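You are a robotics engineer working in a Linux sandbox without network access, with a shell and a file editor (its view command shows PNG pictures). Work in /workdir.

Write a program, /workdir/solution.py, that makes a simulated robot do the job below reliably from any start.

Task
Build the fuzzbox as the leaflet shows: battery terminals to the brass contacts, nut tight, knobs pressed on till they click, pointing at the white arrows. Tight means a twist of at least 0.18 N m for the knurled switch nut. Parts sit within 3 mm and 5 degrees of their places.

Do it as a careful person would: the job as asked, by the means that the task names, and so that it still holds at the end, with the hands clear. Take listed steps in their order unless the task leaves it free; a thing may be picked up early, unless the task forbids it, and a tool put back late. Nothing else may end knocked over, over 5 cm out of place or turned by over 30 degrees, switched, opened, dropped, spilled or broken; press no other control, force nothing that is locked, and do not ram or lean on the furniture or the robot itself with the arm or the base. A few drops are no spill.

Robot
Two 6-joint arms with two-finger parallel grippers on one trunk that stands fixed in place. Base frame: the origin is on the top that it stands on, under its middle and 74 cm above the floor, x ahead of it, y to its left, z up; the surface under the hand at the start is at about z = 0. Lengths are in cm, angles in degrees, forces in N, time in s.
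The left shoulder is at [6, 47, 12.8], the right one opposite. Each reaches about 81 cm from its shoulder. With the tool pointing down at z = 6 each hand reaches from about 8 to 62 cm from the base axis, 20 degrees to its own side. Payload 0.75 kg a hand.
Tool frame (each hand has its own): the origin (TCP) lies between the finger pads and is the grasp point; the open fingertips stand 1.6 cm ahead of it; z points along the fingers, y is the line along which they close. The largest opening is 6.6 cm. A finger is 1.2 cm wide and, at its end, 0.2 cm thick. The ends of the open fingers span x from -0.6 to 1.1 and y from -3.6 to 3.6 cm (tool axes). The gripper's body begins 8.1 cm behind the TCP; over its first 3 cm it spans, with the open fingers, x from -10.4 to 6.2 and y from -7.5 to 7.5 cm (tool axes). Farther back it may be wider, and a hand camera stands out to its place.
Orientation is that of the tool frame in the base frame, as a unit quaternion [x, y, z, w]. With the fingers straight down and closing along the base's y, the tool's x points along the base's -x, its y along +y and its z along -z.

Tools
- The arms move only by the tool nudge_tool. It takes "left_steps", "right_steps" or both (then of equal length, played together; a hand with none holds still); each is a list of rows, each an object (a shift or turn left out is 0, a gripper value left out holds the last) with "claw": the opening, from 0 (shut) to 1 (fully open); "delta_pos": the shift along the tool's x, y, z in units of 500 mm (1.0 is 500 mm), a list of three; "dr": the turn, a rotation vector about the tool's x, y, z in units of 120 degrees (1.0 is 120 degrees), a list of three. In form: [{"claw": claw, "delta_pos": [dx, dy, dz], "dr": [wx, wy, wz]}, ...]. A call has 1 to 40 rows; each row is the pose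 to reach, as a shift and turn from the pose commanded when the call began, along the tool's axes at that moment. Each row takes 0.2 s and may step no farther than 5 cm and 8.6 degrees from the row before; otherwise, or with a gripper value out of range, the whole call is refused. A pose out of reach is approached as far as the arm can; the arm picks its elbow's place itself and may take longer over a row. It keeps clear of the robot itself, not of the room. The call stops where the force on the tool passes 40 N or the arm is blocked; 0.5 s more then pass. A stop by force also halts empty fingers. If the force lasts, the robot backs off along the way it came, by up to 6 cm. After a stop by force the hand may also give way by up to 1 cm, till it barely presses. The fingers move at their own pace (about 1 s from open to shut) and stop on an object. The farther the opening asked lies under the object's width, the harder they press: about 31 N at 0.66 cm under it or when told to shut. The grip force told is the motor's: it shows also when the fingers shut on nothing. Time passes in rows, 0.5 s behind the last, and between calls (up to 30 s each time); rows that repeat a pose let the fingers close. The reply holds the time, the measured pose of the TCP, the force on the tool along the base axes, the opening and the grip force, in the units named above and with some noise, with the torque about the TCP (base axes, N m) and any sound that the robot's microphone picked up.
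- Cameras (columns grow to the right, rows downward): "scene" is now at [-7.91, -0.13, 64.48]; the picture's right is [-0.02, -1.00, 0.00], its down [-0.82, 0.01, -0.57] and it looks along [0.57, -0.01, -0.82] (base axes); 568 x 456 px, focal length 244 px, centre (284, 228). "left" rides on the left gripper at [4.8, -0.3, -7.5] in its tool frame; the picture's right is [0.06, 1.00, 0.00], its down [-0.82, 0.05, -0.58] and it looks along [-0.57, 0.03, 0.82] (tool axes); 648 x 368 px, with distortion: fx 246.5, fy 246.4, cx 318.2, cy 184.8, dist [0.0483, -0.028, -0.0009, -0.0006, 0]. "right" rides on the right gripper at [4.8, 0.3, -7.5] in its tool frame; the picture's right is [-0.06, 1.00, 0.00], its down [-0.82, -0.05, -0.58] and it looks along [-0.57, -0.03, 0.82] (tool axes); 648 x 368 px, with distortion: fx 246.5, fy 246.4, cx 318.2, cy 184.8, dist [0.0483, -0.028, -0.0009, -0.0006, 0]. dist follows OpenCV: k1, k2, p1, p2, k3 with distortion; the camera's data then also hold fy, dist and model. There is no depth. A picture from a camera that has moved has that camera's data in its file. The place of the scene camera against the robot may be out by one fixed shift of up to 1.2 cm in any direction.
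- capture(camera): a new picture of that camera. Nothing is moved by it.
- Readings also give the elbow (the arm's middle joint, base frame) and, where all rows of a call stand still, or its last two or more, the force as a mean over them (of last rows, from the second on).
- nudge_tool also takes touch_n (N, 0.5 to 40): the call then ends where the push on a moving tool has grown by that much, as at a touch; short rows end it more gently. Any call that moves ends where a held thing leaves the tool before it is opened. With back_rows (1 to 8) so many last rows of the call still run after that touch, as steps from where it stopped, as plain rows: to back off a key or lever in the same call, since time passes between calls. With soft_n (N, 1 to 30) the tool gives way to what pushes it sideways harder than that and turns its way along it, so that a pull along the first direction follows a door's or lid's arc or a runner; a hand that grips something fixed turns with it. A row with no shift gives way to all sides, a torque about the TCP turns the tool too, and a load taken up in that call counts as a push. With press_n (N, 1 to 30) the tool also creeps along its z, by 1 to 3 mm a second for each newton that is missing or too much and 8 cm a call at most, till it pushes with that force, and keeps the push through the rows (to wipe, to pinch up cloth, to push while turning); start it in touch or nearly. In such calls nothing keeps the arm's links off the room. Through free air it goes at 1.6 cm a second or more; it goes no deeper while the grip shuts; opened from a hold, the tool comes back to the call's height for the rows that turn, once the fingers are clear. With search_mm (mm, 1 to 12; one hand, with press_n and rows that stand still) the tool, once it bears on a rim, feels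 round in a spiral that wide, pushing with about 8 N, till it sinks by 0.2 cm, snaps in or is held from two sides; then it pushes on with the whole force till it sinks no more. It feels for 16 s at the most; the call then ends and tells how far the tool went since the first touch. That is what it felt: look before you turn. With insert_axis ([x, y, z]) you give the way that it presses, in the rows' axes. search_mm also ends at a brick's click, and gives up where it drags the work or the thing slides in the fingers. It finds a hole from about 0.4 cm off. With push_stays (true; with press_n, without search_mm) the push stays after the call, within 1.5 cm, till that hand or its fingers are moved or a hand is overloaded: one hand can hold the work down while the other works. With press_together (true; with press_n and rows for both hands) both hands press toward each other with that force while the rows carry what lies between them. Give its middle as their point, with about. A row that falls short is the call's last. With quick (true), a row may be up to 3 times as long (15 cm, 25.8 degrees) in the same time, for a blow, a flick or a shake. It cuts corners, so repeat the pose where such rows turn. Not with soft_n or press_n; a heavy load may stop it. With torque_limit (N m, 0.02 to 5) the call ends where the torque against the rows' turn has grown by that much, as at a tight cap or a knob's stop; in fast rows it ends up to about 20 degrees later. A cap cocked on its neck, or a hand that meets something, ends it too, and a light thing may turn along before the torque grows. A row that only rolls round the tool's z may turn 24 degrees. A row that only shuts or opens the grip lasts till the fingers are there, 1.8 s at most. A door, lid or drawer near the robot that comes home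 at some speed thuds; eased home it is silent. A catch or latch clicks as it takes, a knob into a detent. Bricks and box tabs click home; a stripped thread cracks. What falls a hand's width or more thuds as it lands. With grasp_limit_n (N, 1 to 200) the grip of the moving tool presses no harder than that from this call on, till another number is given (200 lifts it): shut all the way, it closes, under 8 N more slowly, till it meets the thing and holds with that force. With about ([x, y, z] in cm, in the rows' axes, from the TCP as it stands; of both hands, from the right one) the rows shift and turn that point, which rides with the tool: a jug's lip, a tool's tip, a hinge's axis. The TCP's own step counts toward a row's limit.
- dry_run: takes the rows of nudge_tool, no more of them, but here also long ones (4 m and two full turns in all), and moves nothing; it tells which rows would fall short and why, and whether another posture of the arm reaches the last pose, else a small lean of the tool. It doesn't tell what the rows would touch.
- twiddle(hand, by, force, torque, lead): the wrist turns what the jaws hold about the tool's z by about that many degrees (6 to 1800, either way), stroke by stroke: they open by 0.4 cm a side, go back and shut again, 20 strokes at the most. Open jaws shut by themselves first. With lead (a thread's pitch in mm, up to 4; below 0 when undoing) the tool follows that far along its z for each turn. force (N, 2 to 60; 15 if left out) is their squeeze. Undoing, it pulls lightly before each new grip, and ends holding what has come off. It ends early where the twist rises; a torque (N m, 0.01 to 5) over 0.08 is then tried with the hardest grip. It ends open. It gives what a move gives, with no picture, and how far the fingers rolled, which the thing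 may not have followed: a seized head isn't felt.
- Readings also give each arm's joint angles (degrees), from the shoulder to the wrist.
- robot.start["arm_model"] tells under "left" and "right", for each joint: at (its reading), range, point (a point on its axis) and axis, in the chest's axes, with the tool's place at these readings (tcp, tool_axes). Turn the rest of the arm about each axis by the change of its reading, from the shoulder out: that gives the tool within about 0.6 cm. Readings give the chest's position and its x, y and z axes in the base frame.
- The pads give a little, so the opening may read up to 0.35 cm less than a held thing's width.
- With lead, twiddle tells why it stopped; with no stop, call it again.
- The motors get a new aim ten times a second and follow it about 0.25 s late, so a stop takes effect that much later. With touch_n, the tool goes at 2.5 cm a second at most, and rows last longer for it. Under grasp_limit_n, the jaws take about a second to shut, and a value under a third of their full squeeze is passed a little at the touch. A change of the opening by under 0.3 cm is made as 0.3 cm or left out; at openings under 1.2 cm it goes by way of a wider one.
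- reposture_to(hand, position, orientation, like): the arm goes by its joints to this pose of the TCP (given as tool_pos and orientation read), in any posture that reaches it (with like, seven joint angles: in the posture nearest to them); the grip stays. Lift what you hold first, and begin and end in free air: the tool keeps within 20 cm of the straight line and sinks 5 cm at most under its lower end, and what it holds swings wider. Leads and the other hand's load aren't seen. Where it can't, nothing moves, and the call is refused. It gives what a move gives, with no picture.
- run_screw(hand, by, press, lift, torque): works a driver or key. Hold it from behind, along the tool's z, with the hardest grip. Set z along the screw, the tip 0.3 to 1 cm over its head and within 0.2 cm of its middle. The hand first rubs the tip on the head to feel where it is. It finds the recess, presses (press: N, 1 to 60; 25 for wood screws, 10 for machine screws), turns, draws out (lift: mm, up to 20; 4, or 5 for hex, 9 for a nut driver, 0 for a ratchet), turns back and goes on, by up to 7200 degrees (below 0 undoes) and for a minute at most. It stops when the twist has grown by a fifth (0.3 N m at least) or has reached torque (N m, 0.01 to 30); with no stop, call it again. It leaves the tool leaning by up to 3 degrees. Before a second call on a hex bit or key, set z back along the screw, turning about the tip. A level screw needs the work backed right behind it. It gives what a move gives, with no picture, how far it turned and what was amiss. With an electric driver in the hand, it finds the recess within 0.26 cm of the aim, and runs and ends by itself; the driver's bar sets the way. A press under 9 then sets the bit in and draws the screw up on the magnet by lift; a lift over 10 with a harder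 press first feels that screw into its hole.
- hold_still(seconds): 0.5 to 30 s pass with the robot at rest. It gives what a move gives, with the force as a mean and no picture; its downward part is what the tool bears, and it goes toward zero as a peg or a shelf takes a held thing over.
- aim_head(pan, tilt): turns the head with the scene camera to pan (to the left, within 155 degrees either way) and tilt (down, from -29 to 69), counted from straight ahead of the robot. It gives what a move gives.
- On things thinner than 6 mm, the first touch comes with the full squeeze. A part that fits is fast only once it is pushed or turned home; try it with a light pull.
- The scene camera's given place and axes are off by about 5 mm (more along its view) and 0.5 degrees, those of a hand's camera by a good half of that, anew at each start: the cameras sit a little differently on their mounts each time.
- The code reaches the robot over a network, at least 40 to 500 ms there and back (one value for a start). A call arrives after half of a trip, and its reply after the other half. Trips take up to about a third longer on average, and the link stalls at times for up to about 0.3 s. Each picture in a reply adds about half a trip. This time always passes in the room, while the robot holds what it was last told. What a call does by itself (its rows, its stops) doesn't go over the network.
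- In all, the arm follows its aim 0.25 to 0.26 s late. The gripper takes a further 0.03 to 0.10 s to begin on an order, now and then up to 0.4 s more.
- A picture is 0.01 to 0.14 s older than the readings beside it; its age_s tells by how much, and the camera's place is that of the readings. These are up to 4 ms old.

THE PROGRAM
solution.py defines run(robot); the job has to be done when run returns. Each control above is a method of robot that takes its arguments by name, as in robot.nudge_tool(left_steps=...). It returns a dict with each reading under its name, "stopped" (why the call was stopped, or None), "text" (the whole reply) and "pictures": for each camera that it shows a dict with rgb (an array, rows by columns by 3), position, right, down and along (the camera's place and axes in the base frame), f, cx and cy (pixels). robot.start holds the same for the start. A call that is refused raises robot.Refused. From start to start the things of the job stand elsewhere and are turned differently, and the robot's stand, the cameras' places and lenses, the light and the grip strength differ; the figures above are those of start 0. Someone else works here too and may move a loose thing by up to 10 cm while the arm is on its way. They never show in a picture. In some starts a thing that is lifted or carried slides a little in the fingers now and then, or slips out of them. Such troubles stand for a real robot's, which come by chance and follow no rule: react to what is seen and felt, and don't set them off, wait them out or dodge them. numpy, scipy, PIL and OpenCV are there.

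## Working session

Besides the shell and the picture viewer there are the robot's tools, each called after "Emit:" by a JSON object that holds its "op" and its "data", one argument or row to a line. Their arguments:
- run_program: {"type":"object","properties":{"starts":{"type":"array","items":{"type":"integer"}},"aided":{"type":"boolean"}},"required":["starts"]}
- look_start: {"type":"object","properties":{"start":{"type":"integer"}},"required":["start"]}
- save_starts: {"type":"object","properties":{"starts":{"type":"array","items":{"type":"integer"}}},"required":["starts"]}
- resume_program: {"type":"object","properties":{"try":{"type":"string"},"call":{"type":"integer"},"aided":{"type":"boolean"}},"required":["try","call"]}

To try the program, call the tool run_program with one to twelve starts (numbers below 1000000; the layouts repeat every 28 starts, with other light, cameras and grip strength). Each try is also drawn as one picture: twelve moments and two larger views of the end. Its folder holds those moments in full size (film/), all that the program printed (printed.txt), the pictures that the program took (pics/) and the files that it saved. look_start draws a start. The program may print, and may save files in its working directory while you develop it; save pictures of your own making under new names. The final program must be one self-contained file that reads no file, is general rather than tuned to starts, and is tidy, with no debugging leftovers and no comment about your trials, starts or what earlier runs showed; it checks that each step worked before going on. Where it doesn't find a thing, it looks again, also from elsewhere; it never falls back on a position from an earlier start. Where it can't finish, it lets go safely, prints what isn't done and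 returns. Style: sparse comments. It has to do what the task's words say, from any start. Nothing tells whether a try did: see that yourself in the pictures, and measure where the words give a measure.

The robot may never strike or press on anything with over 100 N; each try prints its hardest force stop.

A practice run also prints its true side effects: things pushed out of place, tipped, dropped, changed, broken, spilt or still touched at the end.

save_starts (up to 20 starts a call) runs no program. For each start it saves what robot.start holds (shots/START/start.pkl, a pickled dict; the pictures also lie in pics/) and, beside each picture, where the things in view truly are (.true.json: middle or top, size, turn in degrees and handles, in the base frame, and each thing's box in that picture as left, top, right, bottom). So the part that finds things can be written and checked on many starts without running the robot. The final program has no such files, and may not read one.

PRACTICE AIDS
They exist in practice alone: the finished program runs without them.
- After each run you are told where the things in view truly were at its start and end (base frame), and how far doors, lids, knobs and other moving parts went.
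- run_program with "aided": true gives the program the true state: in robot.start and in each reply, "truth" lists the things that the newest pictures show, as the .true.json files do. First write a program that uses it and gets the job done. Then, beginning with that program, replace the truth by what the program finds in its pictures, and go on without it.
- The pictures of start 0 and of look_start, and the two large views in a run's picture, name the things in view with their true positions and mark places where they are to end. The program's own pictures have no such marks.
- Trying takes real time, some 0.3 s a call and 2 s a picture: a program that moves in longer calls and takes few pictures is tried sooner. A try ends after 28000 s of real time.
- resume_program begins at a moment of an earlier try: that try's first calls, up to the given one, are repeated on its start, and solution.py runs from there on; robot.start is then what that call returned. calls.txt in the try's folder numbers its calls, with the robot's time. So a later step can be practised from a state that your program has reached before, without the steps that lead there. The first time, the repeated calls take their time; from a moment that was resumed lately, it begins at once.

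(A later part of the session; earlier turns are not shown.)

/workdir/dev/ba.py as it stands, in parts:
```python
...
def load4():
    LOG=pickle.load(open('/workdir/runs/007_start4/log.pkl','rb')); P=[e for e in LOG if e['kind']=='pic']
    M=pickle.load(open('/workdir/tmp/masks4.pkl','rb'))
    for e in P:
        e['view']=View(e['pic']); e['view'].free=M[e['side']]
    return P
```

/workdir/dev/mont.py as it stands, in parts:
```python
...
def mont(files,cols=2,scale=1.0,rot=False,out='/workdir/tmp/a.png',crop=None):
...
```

```bash
cd /workdir && cat dev/lib0.py dev/vis.py dev/dbg.py
```

```text
import numpy as np, cv2, pickle, time
from scipy.spatial.transform import Rotation as Rot

def rv(v): return Rot.from_rotvec(np.radians(v)).as_matrix()
def rz(a): return rv([0,0,a])
def ry(a): return rv([0,a,0])
def rx(a): return rv([a,0,0])
DOWN = np.diag([-1.,1,-1])
def down(yaw=0, pitch=0): return rz(yaw) @ ry(-pitch) @ DOWN

LOG=[]
class Arm:
    def __init__(s, robot, side):
        s.robot=robot; s.side=side; s.take(robot.start)
        s.cp=s.p.copy(); s.cR=s.R.copy()
    def take(s, r):
        s.r=r
        s.p=np.array(r[s.side+'_tool_pos'],float); s.R=Rot.from_quat(r[s.side+'_orientation']).as_matrix()
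        s.f=np.array(r[s.side+'_ft_force']); s.w=r[s.side+'_gripper_width']
    def go(s,p=None,R=None,claw=None,step=3.0,astep=8.0,hold=0,**kw):
        p=s.cp if p is None else np.array(p,float); R=s.cR if R is None else R
        w=Rot.from_matrix(s.cR.T@R).as_rotvec(degrees=True); d=s.cR.T@(p-s.cp)
        n=int(max(1,np.ceil(np.linalg.norm(d)/step),np.ceil(np.linalg.norm(w)/astep)))
        rows=[dict(delta_pos=list(d*i/n/50),dr=list(w*i/n/120)) for i in range(1,n+1)]
        rows+= [dict(rows[-1]) for _ in range(hold)]
        if claw is not None: rows[0]['claw']=claw
        r=s.robot.nudge_tool(**{s.side+'_steps':rows},**kw)
        s.cp=p.copy(); s.cR=R.copy(); s.take(r)
        e=Rot.from_matrix(s.R@s.cR.T).as_rotvec(degrees=True)
        print(s.side,'t',r['clock'],'cmd',np.round(p,2),'err',np.round(s.p-p,2),np.round(e,2),'f',s.f,'w',s.w,'stop',r['stopped'],list(r.get('pictures',{})))
        return r
    def snap(s,cam=None):
        r=s.robot.capture(camera=cam or s.side)
        LOG.append(r)
        return r

class Kin:
    IDX=[0,1,3,4,5,6]
    def __init__(s,start,side):
        m=start['arm_model'][side]; I=s.IDX
        s.q0=np.array(m['at'])[I]; s.pt=np.array(m['point'])[I]+[0,0,12.8]; s.ax=np.array(m['axis'])[I]
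        s.ax/=np.linalg.norm(s.ax,axis=1)[:,None]
        s.tcp=np.array(m['tcp'])+[0,0,12.8]; s.R0=Rot.from_matrix(np.array(m['tool_axes']).T).as_matrix()
        s.rng=np.array(m['range'])[I]
    def fk(s,q,jac=False):
        R=np.eye(3); t=np.zeros(3); A=[];P=[]
        for i in range(6):
            A.append(R@s.ax[i]); P.append(R@s.pt[i]+t)
            Ri=rv(s.ax[i]*(q[i]-s.q0[i])); t=t+R@(s.pt[i]-Ri@s.pt[i]); R=R@Ri
        p=R@s.tcp+t; Rt=R@s.R0
        if not jac: return p,Rt
        A=np.array(A);P=np.array(P)
        return p,Rt,np.vstack([np.cross(A,p-P).T*np.pi/180,A.T])
    def ik(s,p,R,q):
        q=np.array(q,float)
        for _ in range(30):
            p1,R1,J=s.fk(q,True)
            e=np.r_[p-p1,Rot.from_matrix(R@R1.T).as_rotvec(degrees=True)]
            dq=np.linalg.solve(J.T@J+1e-6*np.eye(6),J.T@e); q+=dq*min(1,20/np.abs(dq).max())
            if np.abs(dq).max()<1e-4: break
        return q

CAMP=np.array([4.8,0,-7.5])
def view(target,dist,yaw,elev,side_off=0,ang=12):
    """tool pose whose camera sees target at distance dist, ray 'ang' deg off tool z, from elevation elev"""
    R=down(yaw,90-elev-ang)
    ray=R@np.array([-np.sin(np.radians(ang)),0,np.cos(np.radians(ang))])
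    cam=np.array(target,float)-dist*ray
    return cam-R@CAMP,R

class Arm2(Arm):
    def __init__(s,robot,side):
        super().__init__(robot,side); s.K=Kin(robot.start,side); s.qc=s.q(); s.hist=[]
    def q(s): return np.array(s.r[s.side+'_joint angles'])[Kin.IDX]
    def sync(s,p,R):
        r=s.robot.reposture_to(hand=s.side,position=list(map(float,p)),orientation=list(Rot.from_matrix(R).as_quat()))
        s.take(r); s.cp=np.array(p,float); s.cR=R; s.qc=s.K.ik(s.cp,s.cR,s.q())
    def ok(s,p,R):
        q=s.qc.copy(); w=Rot.from_matrix(s.cR.T@R).as_rotvec(degrees=True)
        for t in np.linspace(0,1,9)[1:]:
            pt=s.cp+(np.array(p)-s.cp)*t; q=s.K.ik(pt,s.cR@rv(w*t),q)
            if np.linalg.norm(s.K.fk(q)[0]-pt)>.01 or (q<s.K.rng[:,0]+3).any() or (q>s.K.rng[:,1]-3).any() or q[2]<10 or abs(q[4])<8: return None
        return q
    def mv(s,p,R,**kw):
        q=s.ok(p,R)
        if q is None: print('unreachable',np.round(p,1)); return False
        q0=s.q(); s.go(p,R,**kw); s.qc=q
        LOG.append(dict(kind='move',side=s.side,qc=q.copy(),q0=q0,r=s.r)); return True
    def shot(s,tag=''):
        r=s.robot.capture(camera=s.side)
        LOG.append(dict(kind='pic',side=s.side,tag=tag,pic=r['pictures'][s.side],r=s.r,truth=r.get('truth')))
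import numpy as np, cv2
from scipy.spatial.transform import Rotation as Rot

def rot(v): return Rot.from_rotvec(v, degrees=True).as_matrix()
def rotvec(R): return Rot.from_matrix(R).as_rotvec(degrees=True)
def pose(p=(0,0,0), R=None):
    T=np.eye(4); T[:3,3]=p
    if R is not None: T[:3,:3]=R
    return T
def flat(x,y,z,yaw=0): return pose((x,y,z),rot([0,0,yaw]))
def inv(T): return pose(-T[:3,:3].T@T[:3,3],T[:3,:3].T)
def apply(T,P): return np.asarray(P,float)@T[:3,:3].T+T[:3,3]
def bump(T,d): return T@pose(d[:3],rot(d[3:]))
def gap(A,B):
    D=inv(A)@B
    return np.r_[D[:3,3],rotvec(D[:3,:3])]
def unit(v): return v/np.maximum(np.linalg.norm(v,axis=-1,keepdims=True),1e-9)
RAD=np.pi/180

# colour, spread of log brightness, spread of hue
PAINT=dict(none=((128,128,128),9,9),board=((72,105,138),.3,.08),plate=((150,138,132),.6,.08),black=((33,31,32),.35,.2),
  switch=((30,42,110),.4,.15),brass=((160,115,40),.6,.15),steel=((130,125,122),1.2,.2),green=((25,78,35),.35,.15),
  orange=((235,115,40),.3,.15),white=((235,230,225),.2,.08),yellow=((225,200,55),.35,.15),hole=((25,18,18),.6,.5),
  wood=((190,160,120),.35,.1),can=((140,125,112),.5,.1),finger=((40,36,35),.35,2),light=((140,140,140),.4,2))
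NAMES=list(PAINT)
def tone(rgb):
    l=np.log(np.asarray(rgb,np.float32)+12)
    return np.stack([l.mean(-1),l[...,0]-l[...,2],l[...,1]-(l[...,0]+l[...,2])/2],-1)
MEAN=tone([PAINT[n][0] for n in NAMES]); VAR=np.array([(PAINT[n][1],PAINT[n][2],PAINT[n][2]*.7) for n in NAMES])**2
STEP=.2

class Solid:
    def __init__(s,paint,lo,hi,round_=None,edges=True):
        lo,hi=np.array(lo,float),np.array(hi,float)
        s.paint=NAMES.index(paint); s.round=round_; s.lo,s.hi=lo,hi; s.edges=edges
        nxt=np.roll(lo,-1,0); n=unit(np.cross(nxt-lo,hi-lo))
        s.n=np.vstack([n,[0,0,1],[0,0,-1]]); s.d=np.r_[(n*lo).sum(1),hi[0,2],-lo[0,2]]
        thin=hi[0,2]-lo[0,2]<.05
        if round_:
            x,y,r0,r1=round_; P=[];T=[]
            for r,z in [(r1,hi[0,2])]+([] if thin else [(r0,lo[0,2])]):
                a=np.linspace(0,2*np.pi,int(r*31.3)+6,endpoint=False); c,si=np.cos(a),np.sin(a)
                P.append(np.c_[x+r*c,y+r*si,z+0*a]); T.append(np.c_[-si,c,0*a])
            s.P,s.T=np.vstack(P),np.vstack(T)
        else:
            ends=list(zip(hi,np.roll(hi,-1,0)))+([] if thin else list(zip(lo,nxt))+list(zip(lo,hi)))
            s.P,s.T=line_points(ends)
    def outline(s,eye):
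        if not s.round or s.hi[0,2]-s.lo[0,2]<.05: return s.P,s.T
        x,y,r0,r1=s.round; z0,z1=s.lo[0,2],s.hi[0,2]
        r=r0+(r1-r0)*(eye[2]-z0)/(z1-z0); dist=np.hypot(eye[0]-x,eye[1]-y)
        a=np.arctan2(eye[1]-y,eye[0]-x)+np.array([1,-1])*np.arccos(np.clip(r/max(dist,1e-6),-1,1))
        P,T=line_points([(np.array([x+r0*np.cos(t),y+r0*np.sin(t),z0]),np.array([x+r1*np.cos(t),y+r1*np.sin(t),z1])) for t in a])
        return np.vstack([s.P,P]),np.vstack([s.T,T])
def line_points(ends):
    P=[];T=[]
    for a,b in ends:
        n=int(np.linalg.norm(b-a)/STEP+.513)+1
        P.append(a+(b-a)*((np.arange(n)+.5)/n)[:,None]); T.append(np.tile(unit(b-a),(n,1)))
    return np.vstack(P),np.vstack(T)
def prism(paint,xy,z0,z1,**k): return Solid(paint,[(x,y,z0) for x,y in xy],[(x,y,z1) for x,y in xy],**k)
def box(paint,x0,x1,y0,y1,z0,z1,**k):
    x0,x1=sorted((x0,x1)); y0,y1=sorted((y0,y1))
    return prism(paint,[(x0,y0),(x1,y0),(x1,y1),(x0,y1)],z0,z1,**k)
def cone(paint,x,y,r0,r1,z0,z1,**k):
    a=np.linspace(0,2*np.pi,24 if r0>.6 else 14,endpoint=False); g=2/(1+np.cos(a[1]/2))
    ring=lambda r,z: np.c_[x+g*r*np.cos(a),y+g*r*np.sin(a),z+0*a]
    return Solid(paint,ring(r0,z0),ring(r1,z1),(x,y,r0,r1),**k)

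def cast(scene,eye,dirs):
    """Distance to, and paint of, the first solid along each ray."""
    best=np.full(len(dirs),np.inf); paint=np.zeros(len(dirs),int)
    for model,T in scene:
        o=apply(inv(T),eye); D=dirs@T[:3,:3]
        for s in model:
            den=D@s.n.T; num=s.d-s.n@o
            t=num/np.where(np.abs(den)<1e-9,1e-9,den)
            tin=np.where(den<0,t,-np.inf).max(1); tout=np.where(den>=0,t,np.inf).min(1)
            hit=(tin<tout)&(tin>0)&(tin<best)
            best[hit]=tin[hit]; paint[hit]=s.paint
    return best,paint

class View:
    def __init__(s,pic,T=None):
        s.rgb=pic['rgb']; s.img=s.rgb.astype(np.float32)
        s.f=np.array([pic['f'],pic.get('fy',pic['f'])]); s.c=np.array([pic['cx'],pic['cy']])
        s.dist=np.array(pic.get('dist',np.zeros(5)),float)
        s.told=pose(pic['position'],Rot.from_matrix(np.array([pic['right'],pic['down'],pic['along']]).T).as_matrix())
        s.T=s.told if T is None else T
        s.tone=tone(cv2.GaussianBlur(s.img,(0,0),.7))
        s.free=np.ones(s.rgb.shape[:2],bool)
    def pixels(s,Pc):
        x=Pc[...,:2]/np.maximum(Pc[...,2:],.3); r2=np.minimum((x*x).sum(-1),3); k1,k2,p1,p2,k3=s.dist
        u,v=x[...,0],x[...,1]; g=1+r2*(k1+r2*(k2+r2*k3))
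        return np.stack([u*g+2*p1*u*v+p2*(r2+2*u*u),v*g+p1*(r2+2*v*v)+2*p2*u*v],-1)*s.f+s.c
    def project(s,P): return s.pixels(apply(inv(s.T),P))
    def rays(s,uv):
        K=np.array([[s.f[0],0,s.c[0]],[0,s.f[1],s.c[1]],[0,0,1]])
        x=cv2.undistortPoints(np.array(uv,float).reshape(-1,1,2),K,s.dist).reshape(-1,2)
        return np.c_[x,np.ones(len(x))]@s.T[:3,:3].T
    def on_plane(s,uv,z):
        d=s.rays(uv); return s.T[:3,3]+d*((z-s.T[2,3])/np.minimum(d[:,2:],-1e-3))
    def inside(s,uv,m=3):
        h,w=s.free.shape
        ok=(uv[...,0]>m)&(uv[...,0]<w-1-m)&(uv[...,1]>m)&(uv[...,1]<h-1-m)
        i=np.clip(np.round(uv).astype(int),0,[w-1,h-1])
        return ok&s.free[i[...,1],i[...,0]]
def sample(img,uv):
    uv=uv.astype(np.float32); shape=uv.shape[:-1]; uv=uv.reshape(len(uv),-1,2)
    return cv2.remap(img,uv[...,0],uv[...,1],cv2.INTER_LINEAR,borderMode=cv2.BORDER_REPLICATE).reshape(*shape,-1)

class Edges:
    """The visible edge points of a model, with the colour step to be expected across each."""
    def __init__(s,view,model,T,others=(),spacing=2.5):
        eye=view.T[:3,3]; o=apply(inv(T),eye)
        parts=[m.outline(o) for m in model if m.edges]
        P=np.vstack([p for p,_ in parts]); D=np.vstack([t for _,t in parts])
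        owner=np.concatenate([[m.paint]*len(p) for m,(p,_) in zip([m for m in model if m.edges],parts)])
        M=inv(view.T)@T; Pc=apply(M,P); uv=view.pixels(Pc)
        along=view.pixels(Pc+.01*D@M[:3,:3].T)-uv
        idx=np.flatnonzero((Pc[:,2]>2)&view.inside(uv)&(np.linalg.norm(along,axis=1)>.02*view.f[0]/np.maximum(Pc[:,2],1)*.1))
        W=apply(T,P[idx]); ray=W-eye; dist=np.linalg.norm(ray,axis=1); ray/=dist[:,None]
        side=unit(np.cross(ray,D[idx]@T[:3,:3].T))
        offs=np.array([-2.4,-.6,.6,2.4])/view.f[0]
        t,paint=cast([(model,T),*others],eye,(ray[None]+offs[:,None,None]*side[None]).reshape(-1,3))
        t,paint=t.reshape(4,-1),paint.reshape(4,-1)
        a,b=paint[1],paint[2]; near=np.minimum(t[1],t[2])
        step=MEAN[b]-MEAN[a]; w=step/(VAR[a]+VAR[b]); contrast=np.sqrt((w*step).sum(1))
        ok=(paint[0]==a)&(paint[3]==b)&(contrast>1.2)&(near>dist-.25)&(near<dist+.3)&((a==owner[idx])|(b==owner[idx]))
        cell=np.round(uv[idx]/spacing).astype(int)
        keep=np.flatnonzero(ok); keep=keep[np.unique(cell[keep]@[1,1000]+(a[keep]*20+b[keep])*10**6,return_index=True)[1]]
        s.idx=idx[keep]; s.P=P[s.idx]; s.uv=uv[s.idx]; s.a,s.b=a[keep],b[keep]
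        s.w=(w/np.maximum(contrast,1e-6)[:,None]**2)[keep]
        n=unit(along[s.idx]@[[0,1],[-1,0]])
        s.n=n*np.sign(((view.project(W[keep]+.01*side[keep])-s.uv)*n).sum(1))[:,None]
        s.view,s.T=view,T
    def profile(s,img,uv,reach,step=.5):
        d=np.arange(-reach,reach+step/2,step); t=s.n@[[0,1],[-1,0]]
        g=uv[:,None,None]+d[None,:,None,None]*s.n[:,None,None]+np.array([-1,0,1])[None,None,:,None]*t[:,None,None]
        return d,sample(img,g).mean(2)
    def measure(s,reach):
        """Offsets along the normals to the edges seen, and how clear each is."""
        d,prof=s.profile(s.view.tone,s.uv,reach+1.5)
        f=(prof*s.w[:,None]).sum(2); g=f[:,6:]-f[:,:-6]; d=d[3:-3]
        peak=np.zeros_like(g,bool); peak[:,1:-1]=(g[:,1:-1]>=g[:,:-2])&(g[:,1:-1]>g[:,2:])
        k=np.argmax(np.where(peak,np.minimum(g,.9)*np.exp(-.5*(d/reach)**2),0),1); i=np.arange(len(k))
        clear=np.where(peak[i,k],g[i,k],0); off=d[k]
        for _ in range(2):
            e,c=s.profile(s.view.img,s.uv+off[:,None]*s.n,2.25)
            lo,hi=c[:,:2].mean(1),c[:,-2:].mean(1); jump=hi-lo
            frac=((c-lo[:,None])*jump[:,None]).sum(2)/np.maximum((jump*jump).sum(1),1)[:,None]
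            off=off+np.clip((.5-frac.mean(1))*5,-1,1)
        good=(clear>.2)&(np.linalg.norm(jump,axis=1)>10)&s.view.inside(s.uv+off[:,None]*s.n)
        return off,good
    def jacobian(s,T):
        M=inv(s.view.T)@T; Pc=apply(M,s.P); uv=s.view.pixels(Pc)
        g=np.stack([((s.view.pixels(Pc+.01*M[:3,k])-uv)*s.n).sum(1)/.01 for k in range(3)],1)
        return ((uv-s.uv)*s.n).sum(1),np.c_[g,np.cross(s.P,g)*RAD]

class Fit: pass
def refine(view,model,T0,cov,others=(),start=None,reaches=(7,4,2.5,2.5)):
    """Pose of the model that best fits the picture's edges and the prior (T0, cov)."""
    T=T0 if start is None else start; prior=np.linalg.inv(cov); r=Fit()
    r.T,r.share,r.count,r.info,r.rms=T,0.,0,np.zeros((6,6)),9.
    for reach in reaches:
        E=Edges(view,model,T,others)
        if len(E.P)<8: return r
        off,good=E.measure(reach)
        for scale in (reach,max(reach/2,1.5),max(reach/3,1.3),max(reach/3,1.3)):
            now,J=E.jacobian(T); res=off-now
            w=good*np.maximum(1-(res/(scale*1.3))**2,0)**2
            w=w/.5**2/max(1,w.sum()/40)
            H=J.T@(J*w[:,None])
            T=bump(T,np.linalg.solve(H+prior,J.T@(w*res)-prior@gap(T0,T)))
    hit=good&(np.abs(res)<1.2)
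    r.T,r.info,r.count,r.share,r.E,r.res,r.hit,r.off=T,H,int(hit.sum()),hit.mean(),E,res,hit,off
    r.good=good; r.rms=np.sqrt(np.mean(res[hit]**2)) if hit.any() else 9.
    return r

def search(view,model,T0,cov,others=(),shift=30,turns=(0,)):
    """Coarse match over picture shifts and turns about the model's z; gives a pose to refine from."""
    best=(-1,T0); g=np.arange(-shift,shift+1,2.); grid=np.stack(np.meshgrid(g,g),-1).reshape(-1,2)
    soft=cv2.GaussianBlur(view.tone,(0,0),1.)
    for turn in turns:
        T=T0@flat(0,0,0,turn); E=Edges(view,model,T,others,spacing=5)
        if len(E.P)<8: continue
        uv=E.uv[:,None]+grid[None]; n=2*E.n[:,None]
        step=((sample(soft,uv+n)-sample(soft,uv-n))*E.w[:,None]).sum(2)
        score=(np.clip(step,-.1,.6)*view.inside(uv)).mean(0)*(1-.15*(grid**2).sum(1)/shift**2)
        k=np.argmax(score)
        if score[k]>best[0]:
            _,J=E.jacobian(T); H=J.T@J/len(J)*4
            d=np.linalg.solve(H+np.linalg.inv(cov),J.T@(E.n@grid[k])/len(J)*4)
            best=(score[k],bump(T,d))
    return best[1],best[0]

def spread(*s): return np.diag(np.array(s,float)**2)
def moved(T):
    """Turns small motions in the outer frame of T into small motions in T's own frame."""
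    R,p=T[:3,:3],T[:3,3]; A=np.zeros((6,6)); A[:3,:3]=A[3:,3:]=R.T
    A[:3,3:]=-R.T@np.array([[0,-p[2],p[1]],[p[2],0,-p[0]],[-p[1],p[0],0]])*RAD
    return A
import sys,pickle,glob; sys.path.insert(0,'/workdir/dev')
from vis import *
from mont import mont
np.set_printoptions(precision=2,suppress=True,linewidth=200)
def draw(view,fits,s=3,crop=None,label='',wire=None):
    im=cv2.resize(view.rgb[...,::-1],None,fx=s,fy=s,interpolation=cv2.INTER_CUBIC)
    pts=[]
    for r in fits:
        if not hasattr(r,'E'): continue
        uv=view.project(apply(r.T,r.E.P)); pts.append(uv)
        for p,h in zip(uv,r.hit): cv2.circle(im,tuple(np.round(((p+.5)*s-.5)*16).astype(int)),16,(0,255,0) if h else (0,0,255),-1,cv2.LINE_AA,4)
    for model,T in wire or []:
        for m in model:
            P,_=m.outline(apply(inv(T),view.T[:3,3])); uv=view.project(apply(T,P)); pts.append(uv[view.inside(uv)])
            for p in uv[view.inside(uv)]: cv2.circle(im,tuple(np.round(((p+.5)*s-.5)*16).astype(int)),8,(255,0,255),-1,cv2.LINE_AA,4)
    if crop is None and pts:
        a=np.vstack(pts); crop=np.r_[np.maximum(a.min(0)-12,0),a.max(0)+12].astype(int) if len(a) else None
    if crop is not None: im=im[int(crop[1]*s):int(crop[3]*s),int(crop[0]*s):int(crop[2]*s)].copy()
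    cv2.putText(im,label,(5,15),0,.5,(0,255,255),1)
    return im
def ortho(view,T,z,xr,yr,s=80,grid=True):
    x=np.arange(xr[0],xr[1],1/s); y=np.arange(yr[1],yr[0],-1/s)
    X,Y=np.meshgrid(x,y); uv=view.project(apply(T,np.stack([X,Y,X*0+z],-1))).astype(np.float32)
    im=cv2.remap(view.rgb[...,::-1].copy(),uv[...,0],uv[...,1],cv2.INTER_CUBIC)
    if grid:
        for gx in range(int(np.ceil(xr[0])),int(xr[1])+1):
            for gy in range(int(np.ceil(yr[0])),int(yr[1])+1):
                cv2.drawMarker(im,(int((gx-xr[0])*s),int((yr[1]-gy)*s)),(0,255,255) if gx and gy else (0,0,255),0,7,1)
    return im
def finger_mask(view):
    g=cv2.GaussianBlur(view.rgb.max(2),(0,0),1.5)<75
    g=cv2.morphologyEx(g.astype(np.uint8),cv2.MORPH_OPEN,np.ones((5,5),np.uint8))
    return g
```

```bash
cd /workdir && cat tmp/g2.py tmp/g5.py tmp/f1.py tmp/k1.py dev/ba.py dev/mont.py; cat shots/4/pics/*scene*.true.json | head -80
```

```text
import sys; sys.path.insert(0,'dev')
from ba import *
P=load4()
par=dict(pz=.3,sx=5.7,sw=.9,sh=3.4,r0=.05,r1=.3,ra=-1.1,wi=1.4,wo=1.62,h=1.0,l0=-5.3,l1=-5.0,la=-3.9,hl=1.5,b0=-5.4,b1=-4.95,by0=.15,by1=1.1,bh=1.7,bl=.6,lw=1.4,px=-6.8,px2=3.05,py=1.65,ph=2.3,
   bx=6.5,by=0.,ul=8.,uw=2.9,hr=1.0)
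def build(p):
    globals().update(p); m=[box('board',-31,31,by-7.5,by+20.5,-1,0,edges=False),box('board',-ul,ul,-uw,uw,0,pz-.02,edges=False),box('plate',-ul,ul,-uw,uw,pz-.02,pz),box('switch',sx-sw,sx+sw,-sw,sw,pz,sh),
      box('black',r0,r1,-wo,wo,pz,hr),box('black',l0,l1,-lw,lw,pz,hl),cone('none',sx,0,.65,.6,sh,6,edges=False)]
    for s in (1,-1):
        m+=[box('black',ra,r1,s*wi,s*wo,pz,h),box('black',l0,la,s*wi,s*wo,pz,h),box('brass',b0,b1,s*by0,s*by1,bl,bh)]
        for x in (px,px2): m+=[cone('none',x,s*py,.42,.42,pz,ph,edges=False)]
        for x in (-7.4,7.4): m+=[box('none',x-.3,x+.3,s*2,s*2.6,pz,.8,edges=False)]
    m+=[cone('none',x,py,.25,.2,ph,3.3,edges=False) for x in (px,px2)]
    return m
T0=flat(27.5,4,1.1,-90); obs=[]
for i in list(range(23))+list(range(61,80)):
    v=P[i]['view']; A=moved(inv(v.T)@T0); cov=A@spread(.8,.8,.8,4,4,4)@A.T
    T,sc=search(v,build(par),T0,cov,(),50,range(-8,9,2))
    r=refine(v,build(par),T0,cov,(),T,(8,6,4,3)); print(i,round(sc,2),round(r.share,2),end=' | ')
    obs.append(dict(view=v,T0=T0,cov=cov,T=r.T,i=i))
free='sx sw sh r0 r1 ra wi wo h hr l0 l1 la hl b0 b1 by0 by1 bh bl lw'.split()
bundle(build,par,free,obs,7)
print([(o['i'],round(o['fit'].share,2)) for o in obs])
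pickle.dump((par,[(o['i'],o['T'],o['fit'].info,o['fit'].share) for o in obs]),open('tmp/base_ba.pkl','wb'))
mont([draw(o['view'],[o['fit']],2.6) for o in obs if o['i'] in (1,4,77,70)],2)
import sys; sys.path.insert(0,'dev')
from ba import *
P=load4(); CAL=pickle.load(open('tmp/cal4.pkl','rb'))
for i,e in enumerate(P): e['view'].T=CAL[i]
G=globals()
def ground(z=0): return box('board',-20,20,-20,20,z-1,z,edges=False)
def run(name,build,par,free,items,show,tilt=.6):
    obs=[]
    for i,T0 in items:
        v=P[i]['view']; cov=spread(.4,.4,.15,tilt,tilt,3)
        if not v.inside(v.project(T0[:3,3]),-30): continue
        T,sc=search(v,build(par),T0,cov,(),24,range(-4,5,2)); r=refine(v,build(par),T0,cov,(),T)
        obs.append(dict(view=v,T0=T0,cov=cov,T=r.T,i=i))
    print(name); bundle(build,par,free.split(),obs,6,verbose=False)
    print([(o['i'],round(float(o['fit'].share),2),round(float(o['fit'].rms),2)) for o in obs]); print(np.median([gap(o['T0'],o['T']) for o in obs],0))
    return [draw(o['view'],[o['fit']],2.2 if name in('cover','pcb') else 4,label=str(o['i'])) for o in obs if o['i'] in show]
def cover(p):
    G.update(p); m=[ground(),Solid('orange',[(-8+c,-2.9,0),(8-c,-2.9,0),(8,-2.9+c,0),(8,2.9-c,0),(8-c,2.9,0),(-8+c,2.9,0),(-8,2.9-c,0),(-8,-2.9+c,0)][:0] or [(-L,-W,0),(L,-W,0),(L,W,0),(-L,W,0)],[(-L1,-W1,H),(L1,-W1,H),(L1,W1,H),(-L1,W1,H)])]
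    for x in (x1,x2,x3): m+=[cone('hole',x,0,r1,r1,H,H+.005),prism('white',[(x,a0),(x+aw,a1),(x-aw,a1)],H,H+.005)]
    return m+[cone('hole',x4,0,r4,r4,H,H+.005)]
ims=run('cover',cover,dict(c=.1,L=8,W=2.9,L1=7.95,W1=2.87,H=3.4,x1=-5.68,x2=-2.22,x3=1.23,x4=5.68,r1=.46,r4=.62,a0=1.2,a1=2.25,aw=.48),'L1 W1 x1 x2 x3 x4 r1 r4 a0 a1 aw',[(i,flat(32.7,29.5,1.1,4)) for i in range(23,33)],(25,31))
def pcb(p):
    G.update(p); m=[ground(-1),box('green',-5.5,5.5,-pw,pw,0,.16)]
    for x in (x1,x2,x3): m+=[cone('none',x,0,cr,cr,.16,ch-.03,edges=False),cone('can',x,0,cr,cr,ch-.03,ch),cone('brass',x,0,br,br,ch,bh),cone('steel',x,0,sr,sr,bh,2.55),cone('steel',x,0,sr,.15,2.55,2.9)]
    for s in (1,-1): m+=[cone('hole',s*hx,hy,hr,hr,.16,.165),box('wood',s*3.05,s*3.85,-2.95,2.95,-1,0,edges=False)]
    for x in (-2,1.45,4.7): m+=[cone('none',x,-.85,.3,.3,.16,1.,edges=False)]
    return m
ims+=run('pcb',pcb,dict(pw=2.2,x1=-3.8,x2=-.3,x3=3.15,cr=.8,ch=.9,br=.4,bh=1.4,sr=.3,hx=4.9,hy=1.6,hr=.27),'pw x1 x2 x3 cr ch br bh sr hx hy hr',[(i,flat(26.5,-17,2.1,-90)) for i in range(45,61)],(47,51))
def batt(p):
    G.update(p)
    return [ground(),box('yellow',b0,b1,-bw,bw,0,bh),box('black',b0,bm,-bw,bw,bh,bh+.005),box('none',-2.4,b0,-1,1,.45,1.3,edges=False),box('none',-.55,2.05,-1.1,1.1,bh,bh+.005,edges=False)]
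ims+=run('batt',batt,dict(b0=-2.05,b1=2.4,bm=-.72,bw=1.3,bh=1.75),'b0 b1 bm bw',[(i,flat(35,22.1,1.1,-177)) for i in [25,26,27]+list(range(33,42))],(36,34))
def knob(p):
    G.update(p)
    return [ground(),cone('black',0,0,sr,sr,0,sh),cone('black',0,0,k0,k1,sh,kh),box('white',-pw,pw,p0,p1,kh,kh+.01)]
KN=[flat(37.5,-2,1.1,-65),flat(41.9,-6.8,1.1,86),flat(38.6,-16.3,1.1,-95)]
ims+=run('knob',knob,dict(sr=1.,sh=.3,k0=.9,k1=.85,kh=1.7,pw=.115,p0=-.03,p1=.92),'sr sh k0 k1 pw p0 p1',[(i,KN[0]) for i in (80,81,82,83,76,77,78,79,73,62,63,64)],(81,82))
def nut(p):
    G.update(p)
    return [ground(),cone('none',0,0,1.4,1.4,0,1.18,edges=False),cone('can',0,0,nr,nr,1.18,1.2),cone('hole',0,0,hr,hr,1.2,1.21)]
ims+=run('nut',nut,dict(nr=1.4,hr=.65),'nr hr',[(i,flat(38.5,10,1.1,0)) for i in (42,43,44,1,3,4,12,15,20)],(43,))
mont(ims,3)
import sys; sys.path.insert(0,'dev')
from dbg import *
MOUNT={s:pose([4.81,-.3*k,-7.5],Rot.from_matrix(np.array([[.0597*k,.9982,0],[-.8163,.0487*k,-.5756],[-.5746,.0345*k,.8177]]).T).as_matrix()) for s,k in (('left',1),('right',-1))}
def fingers(p,w):
    m=[box('light',-90,90,-90,90,30,31,edges=False)]
    for s in (1,-1):
        q=lambda x0,x1,y0,y1,z: [(x0,min(s*y0,s*y1),z),(x1,min(s*y0,s*y1),z),(x1,max(s*y0,s*y1),z),(x0,max(s*y0,s*y1),z)]
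        m.append(Solid('finger',q(p['xc'],p['xd'],w/2+p['g'],w/2+p['t1'],-1.5),q(p['xa'],p['xb'],w/2+p['g0'],w/2+p['t0'],1.6)))
        m.append(box('none',-3,4,s*(w/2-.2),s*(w/2+3),-5,-1.4,edges=False))
    return m
par=dict(xa=-.6,xb=.6,xc=-1.3,xd=1.3,g=0.,g0=0.,t0=.1,t1=1.)
cams=[]
P=[e for e in pickle.load(open(glob.glob('runs/008*/log.pkl')[0],'rb')) if e['kind']=='pic']
for side,I in (('left',range(0,4)),('right',range(6,10))):
    cams.append(dict(side=side,T=np.eye(4),ims=[(View(P[i]['pic'],MOUNT[side]),P[i]['r'][side+'_gripper_width']) for i in I]))
for s in range(28):
    d=pickle.load(open(f'shots/{s}/start.pkl','rb'))
    for side in ('left','right'): cams.append(dict(side=side,T=np.eye(4),ims=[(View(d['pictures'][side],MOUNT[side]),6.6)]))
cov=spread(.25,.25,.25,.3,.3,.3)
for c in cams:
    A=moved(inv(MOUNT[c['side']])); c['cov']=A@cov@A.T
    v,w=c['ims'][0]; c['T'],_=search(v,fingers(par,w),np.eye(4),c['cov'],(),16)
free=['xa','xb','xc','xd','g','g0','t1']
for it in range(8):
    H=np.eye(len(free))/.3**2; b=np.zeros(len(free)); st=[]; keep=[]
    for c in cams:
        pr=np.linalg.inv(c['cov']); A=pr.copy(); g=-pr@gap(np.eye(4),c['T']); B=np.zeros((6,len(free))); c['fits']=[]
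        for v,w in c['ims']:
            m=fingers(par,w); E=Edges(v,m,c['T']); reach=[8,6,4,3,3,2.5,2.5,2.5][it]; off,good=E.measure(reach); _,J=E.jacobian(c['T'])
            pts=lambda m: np.vstack([s.P for s in m if s.edges]); P0=pts(m)
            G=np.array([((pts(fingers({**par,k:par[k]+1e-5},w))[E.idx]-P0[E.idx])*J[:,:3]).sum(1)/1e-5 for k in free]).T
            wt=good*np.maximum(1-(off/reach)**2,0)**2
            A+=J.T@(J*wt[:,None]); g+=J.T@(wt*off); B+=J.T@(G*wt[:,None]); H+=G.T@(G*wt[:,None]); b+=G.T@(wt*off)
            r=Fit(); r.T=c['T']; r.E=E; r.hit=good&(abs(off)<1); c['fits'].append(r); st.append(r.hit.mean())
        H-=B.T@np.linalg.solve(A,B); b-=B.T@np.linalg.solve(A,g); keep.append((A,B,g))
    d=np.linalg.solve(H,b)
    for k,x in zip(free,d): par[k]+=x
    for c,(A,B,g) in zip(cams,keep): c['T']=bump(c['T'],np.linalg.solve(A,g-B@d))
    print(it,np.mean(st).round(2),{k:round(float(v),3) for k,v in par.items()})
E=np.array([gap(np.eye(4),c['T']) for c in cams]); print(E[0::2].mean(0),E[0::2].std(0),'\n',E[1::2].mean(0),E[1::2].std(0)); print('start3',E[0],E[8],E[1],E[9],'\nstart4',E[10],E[11])
mont([draw(c['ims'][k][0],[c['fits'][k]],2.5,crop=(130,100,510,260)) for c,k in ((cams[0],0),(cams[1],3),(cams[10],0),(cams[21],0))],2)
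import sys; sys.path.insert(0,'dev')
from ba import *
from lib0 import Kin
from scipy.optimize import least_squares
P=load4(); par,res=pickle.load(open('tmp/base_ba.pkl','rb'))
st=pickle.load(open('shots/4/start.pkl','rb')); T0=flat(27.5,4,1.1,-90)
for side in ('left','right'):
    K=Kin(st,side); D=[]
    tool=lambda r: pose(r[side+'_tool_pos'],Rot.from_quat(r[side+'_orientation']).as_matrix())
    Ms=[inv(tool(e['r']))@e['view'].told for e in P if e['side']==side]
    M=pose(np.median([m[:3,3] for m in Ms],0),Rot.from_matrix([m[:3,:3] for m in Ms]).mean().as_matrix()); print(side,M[:3,3].round(3).tolist(),M[:3,:3].T.round(4).tolist())
    for i,T,info,share in res:
        e=P[i]
        if e['side']!=side or share<.7: continue
        cam=T0@inv(T)@e['view'].told
        rd=e['view'].told@inv(M); q=K.ik(rd[:3,3],rd[:3,:3],np.array(e['r'][side+'_joint angles'])[K.IDX])
        tr=cam@inv(M); qt=K.ik(tr[:3,3],tr[:3,:3],q)
        print(i,q.round(0),qt-q,tr[:3,3]-rd[:3,3],rotvec(tr[:3,:3]@rd[:3,:3].T))
        D.append((q,cam,info,T,e['view'].told))
    def F(x,q):
        p,R=K.fk(q+x[:6]); return bump(pose(p,R)@M,x[6:12])
    def r(x):
        o=[]
        for q,cam,info,T,told in D:
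            d=gap(F(x,q),cam); o+=list(d/[.1,.1,.1,.3,.3,.3])
        return np.r_[o,x[:6]/3,x[6:9]/.2,x[9:12]/.3]
    s=least_squares(r,np.zeros(12)); print(s.x)
    E=np.array([gap(F(s.x,q)@inv(M),cam@inv(M)) for q,cam,*_ in D]); print('rms tool',E.std(0))
    for i,e in enumerate(P):
        if e['side']==side:
            rd=e['view'].told@inv(M); q=K.ik(rd[:3,3],rd[:3,:3],np.array(e['r'][side+'_joint angles'])[K.IDX])
            CAL=globals().setdefault('CAL',{}); CAL[i]=F(s.x,q)
pickle.dump(CAL,open('tmp/cal4.pkl','wb'))
from dbg import *
def bundle(build,par,free,obs,iters=4,sig=.3,verbose=True,reach=(4,2.5)):
    """obs: list of dict(view,T0,cov,T,others). Updates par and obs[i]['T']."""
    for it in range(iters):
        model=build(par); pert=[build({**par,k:par[k]+1e-4}) for k in free]
        H=np.eye(len(free))/sig**2; b=np.zeros(len(free)); rms=[]
        for o in obs:
            v=o['view']; oth=o.get('others',())
            r=refine(v,model,o['T0'],o['cov'],oth,o['T'],reach); o['fit']=r
            if r.count<12 or r.share<.4: continue
            o['T']=r.T; E=r.E; eye=apply(inv(E.T),v.T[:3,3])
            pts=lambda m: np.vstack([s.outline(eye)[0] for s in m if s.edges])
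            P0=pts(model); _,J=E.jacobian(r.T); G=[]
            for m in pert:
                P1=pts(m)
                G.append(((P1[E.idx]-P0[E.idx])*J[:,:3]).sum(1)/1e-4 if len(P1)==len(P0) else np.zeros(len(J)))
            G=np.array(G).T; w=r.good*np.maximum(1-(r.res/(3 if it<iters-2 else 1.7))**2,0)**2/.5**2/4
            pr=np.linalg.inv(o['cov']); A=J.T@(J*w[:,None])+pr; B=J.T@(G*w[:,None]); g=J.T@(w*r.res)-pr@gap(o['T0'],r.T)
            H+=G.T@(G*w[:,None])-B.T@np.linalg.solve(A,B); b+=G.T@(w*r.res)-B.T@np.linalg.solve(A,g); rms.append((r.rms,r.share))
        d=np.linalg.solve(H,b)
        for k,x in zip(free,d): par[k]+=float(np.clip(x,-.2,.2))
        if verbose: print(it,len(rms),np.mean(rms,0),np.abs(d).max())
    sd=np.sqrt(np.diag(np.linalg.inv(H)))
    print(' '.join(f'{k}={par[k]:.3f}({s:.3f})' for k,s in zip(free,sd)))
def load4():
    LOG=pickle.load(open('/workdir/runs/007_start4/log.pkl','rb')); P=[e for e in LOG if e['kind']=='pic']
    M=pickle.load(open('/workdir/tmp/masks4.pkl','rb'))
    for e in P:
        e['view']=View(e['pic']); e['view'].free=M[e['side']]
    return P
import sys,cv2,numpy as np,glob,os
def mont(files,cols=2,scale=1.0,rot=False,out='/workdir/tmp/a.png',crop=None):
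    ims=[]
    for f in files:
        im=cv2.imread(f) if isinstance(f,str) else f
        if crop: im=im[crop[1]:crop[3],crop[0]:crop[2]]
        if rot: im=im[::-1,::-1]
        im=cv2.resize(im,None,fx=scale,fy=scale,interpolation=cv2.INTER_CUBIC)
        if isinstance(f,str): cv2.putText(im,os.path.basename(f)[:-4],(5,18),0,0.55,(0,255,255),1)
        ims.append(im)
    h=max(i.shape[0] for i in ims); w=max(i.shape[1] for i in ims)
    ims=[cv2.copyMakeBorder(i,0,h-i.shape[0],0,w-i.shape[1],0) for i in ims]
    while len(ims)%cols: ims.append(np.zeros_like(ims[0]))
    cv2.imwrite(out,np.vstack([np.hstack(ims[i:i+cols]) for i in range(0,len(ims),cols)]))
if __name__=='__main__':
    import argparse
    a=argparse.ArgumentParser(); a.add_argument('run'); a.add_argument('n',nargs='+'); a.add_argument('-c',type=int,default=2); a.add_argument('-s',type=float,default=1.0); a.add_argument('-r',action='store_true'); a.add_argument('-o',default='/workdir/tmp/a.png'); a.add_argument('-k',type=int,nargs=4)
    a=a.parse_args()
    d=glob.glob(f'/workdir/runs/{int(a.run):03d}_*')[0]
    fs=[]
    for n in a.n: fs+=sorted(glob.glob(f'{d}/pics/{int(n):03d}_*.png'))
    mont(fs,a.c,a.s,a.r,a.o,a.k)
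{"time_s": 0.0, "things": [{"name": "yellow pedal battery", "centre": [35.0, 22.1, 2.0], "size": [4.8, 2.6, 1.8], "yaw": -177.0, "tilt": 0, "foot_top_z": [1.1, 2.9], "box": [212, 201, 224, 217]}, {"name": "fuzz circuit board", "centre": [26.5, -17.0, 3.6], "size": [11.0, 4.4, 2.9], "yaw": -90.0, "tilt": 0, "foot_top_z": [2.1, 5.0], "box": [333, 229, 374, 243]}, {"name": "orange pedal cover", "centre": [32.7, 29.5, 2.8], "size": [16.0, 5.8, 3.4], "yaw": 4.0, "tilt": 0, "foot_top_z": [1.1, 4.5], "box": [175, 188, 205, 240]}, {"name": "knurled switch nut", "centre": [38.5, 10.0, 1.7], "size": [2.8, 2.8, 1.2], "yaw": -90.0, "tilt": 0, "foot_top_z": [1.1, 2.3], "box": [255, 196, 264, 205]}, {"name": "black pedal knob", "centre": [37.5, -2.0, 2.0], "size": [2.0, 2.0, 1.7], "yaw": -65.0, "tilt": 0, "foot_top_z": [1.1, 2.8], "box": [295, 199, 302, 208]}, {"name": "black pedal knob", "centre": [41.9, -6.8, 2.0], "size": [2.0, 2.0, 1.7], "yaw": 86.0, "tilt": 0, "foot_top_z": [1.1, 2.8], "box": [311, 189, 318, 197]}, {"name": "black pedal knob", "centre": [38.6, -16.3, 2.0], "size": [2.0, 2.0, 1.7], "yaw": -95.0, "tilt": 0, "foot_top_z": [1.1, 2.8], "box": [342, 197, 350, 206]}, {"name": "pedal base", "centre": [27.5, 4.0, 4.1], "size": [16.0, 5.8, 5.9], "yaw": -90.0, "tilt": 0, "foot_top_z": [1.1, 7.0], "box": [249, 221, 306, 242]}, {"name": "pedal parts board", "centre": [34.0, 4.0, 1.1], "size": [62.0, 28.0, 2.1], "yaw": -90.0, "tilt": 0, "foot_top_z": [0.0, 2.1], "box": [163, 178, 392, 261]}, {"name": "fuzzbox leaflet", "centre": [60.0, 3.7, 13.3], "size": [42.0, 19.3, 26.5], "yaw": -89.0, "tilt": 0, "foot_top_z": [0.0, 26.5], "box": [206, 69, 350, 176]}, {"name": "teal t-shirt", "centre": [59.2, -34.8, 4.4], "corners": [[52.7, -49.5, 0.7], [67.6, -44.8, 0.2], [65.5, -27.2, 6.1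], [50.2, -27.7, 0.3]], "top_z": 14.4, "own_corners": [[49.8, -35.6, 0.3], [60.2, -32.9, 0.2], [51.1, -47.6, 1.2], [52.3, -28.8, 0.1]], "lies_open": 0.12, "neck": [70.2, -38.0, 0.5], "box": [364, 117, 420, 179]}]}
```

View /workdir/start0/pics/000_scene.png

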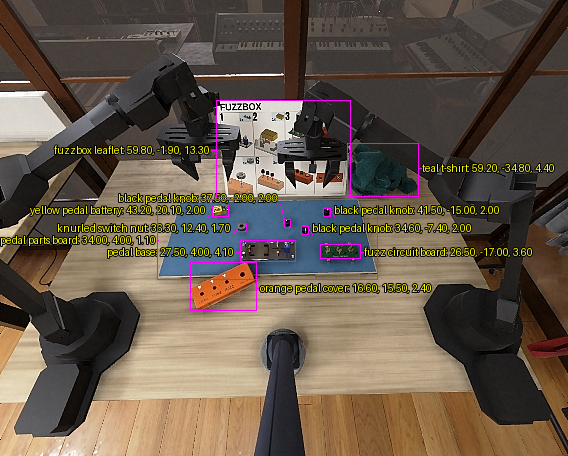

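```bash
cd /workdir && python3 dev/mont.py 7 1 47 25 36 -c 2 -s 1.0 && ls runs/007_start4 runs/007_start4/pics | head -20
```

```text
Traceback (most recent call last):
  File "/workdir/dev/mont.py", line 22, in <module>
    mont(fs,a.c,a.s,a.r,a.o,a.k)
    ~~~~^^^^^^^^^^^^^^^^^^^^^^^^
  File "/workdir/dev/mont.py", line 11, in mont
    h=max(i.shape[0] for i in ims); w=max(i.shape[1] for i in ims)
ValueError: max() iterable argument is empty
```

View /workdir/tmp/a.png

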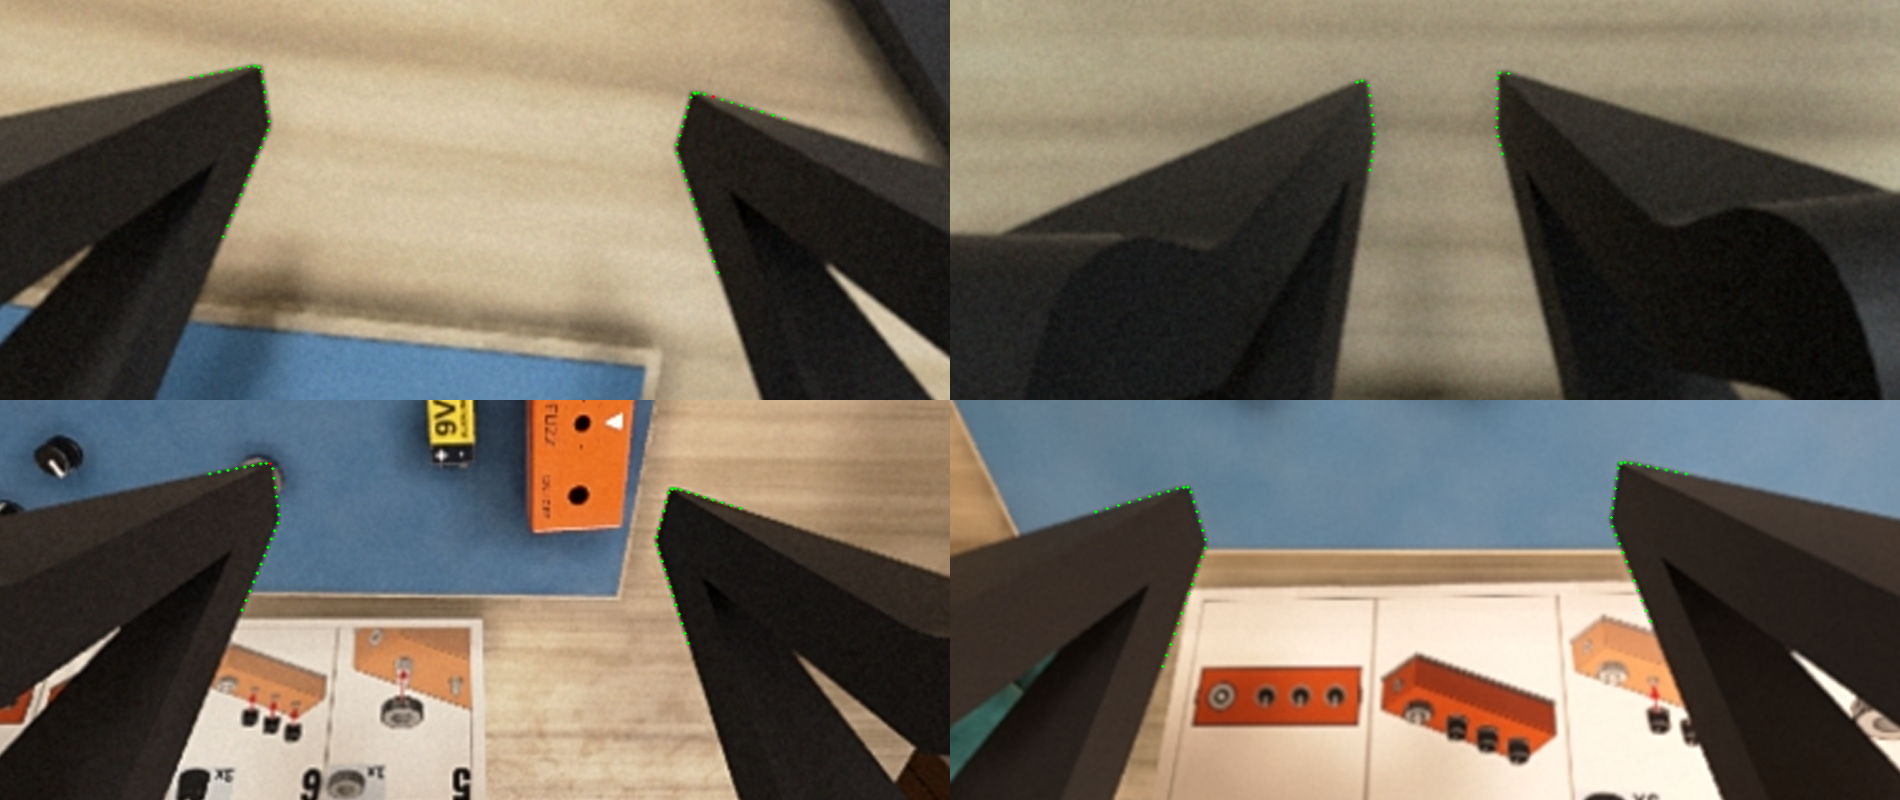

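```bash
cd /workdir && ls runs/007_start4 runs/007_start4/pics | head; cat > tmp/v4.py <<'E'
import sys; sys.path.insert(0,'dev')
from ba import *
P=load4()
mont([P[i]['view'].rgb[...,::-1].copy() for i in map(int,sys.argv[1:])],2,1.0)
E
python3 tmp/v4.py 1 47 25 43
```

```text
runs/007_start4:
calls.txt
film
film.png
log.pkl
pics
printed.txt
solution.py

runs/007_start4/pics:
```

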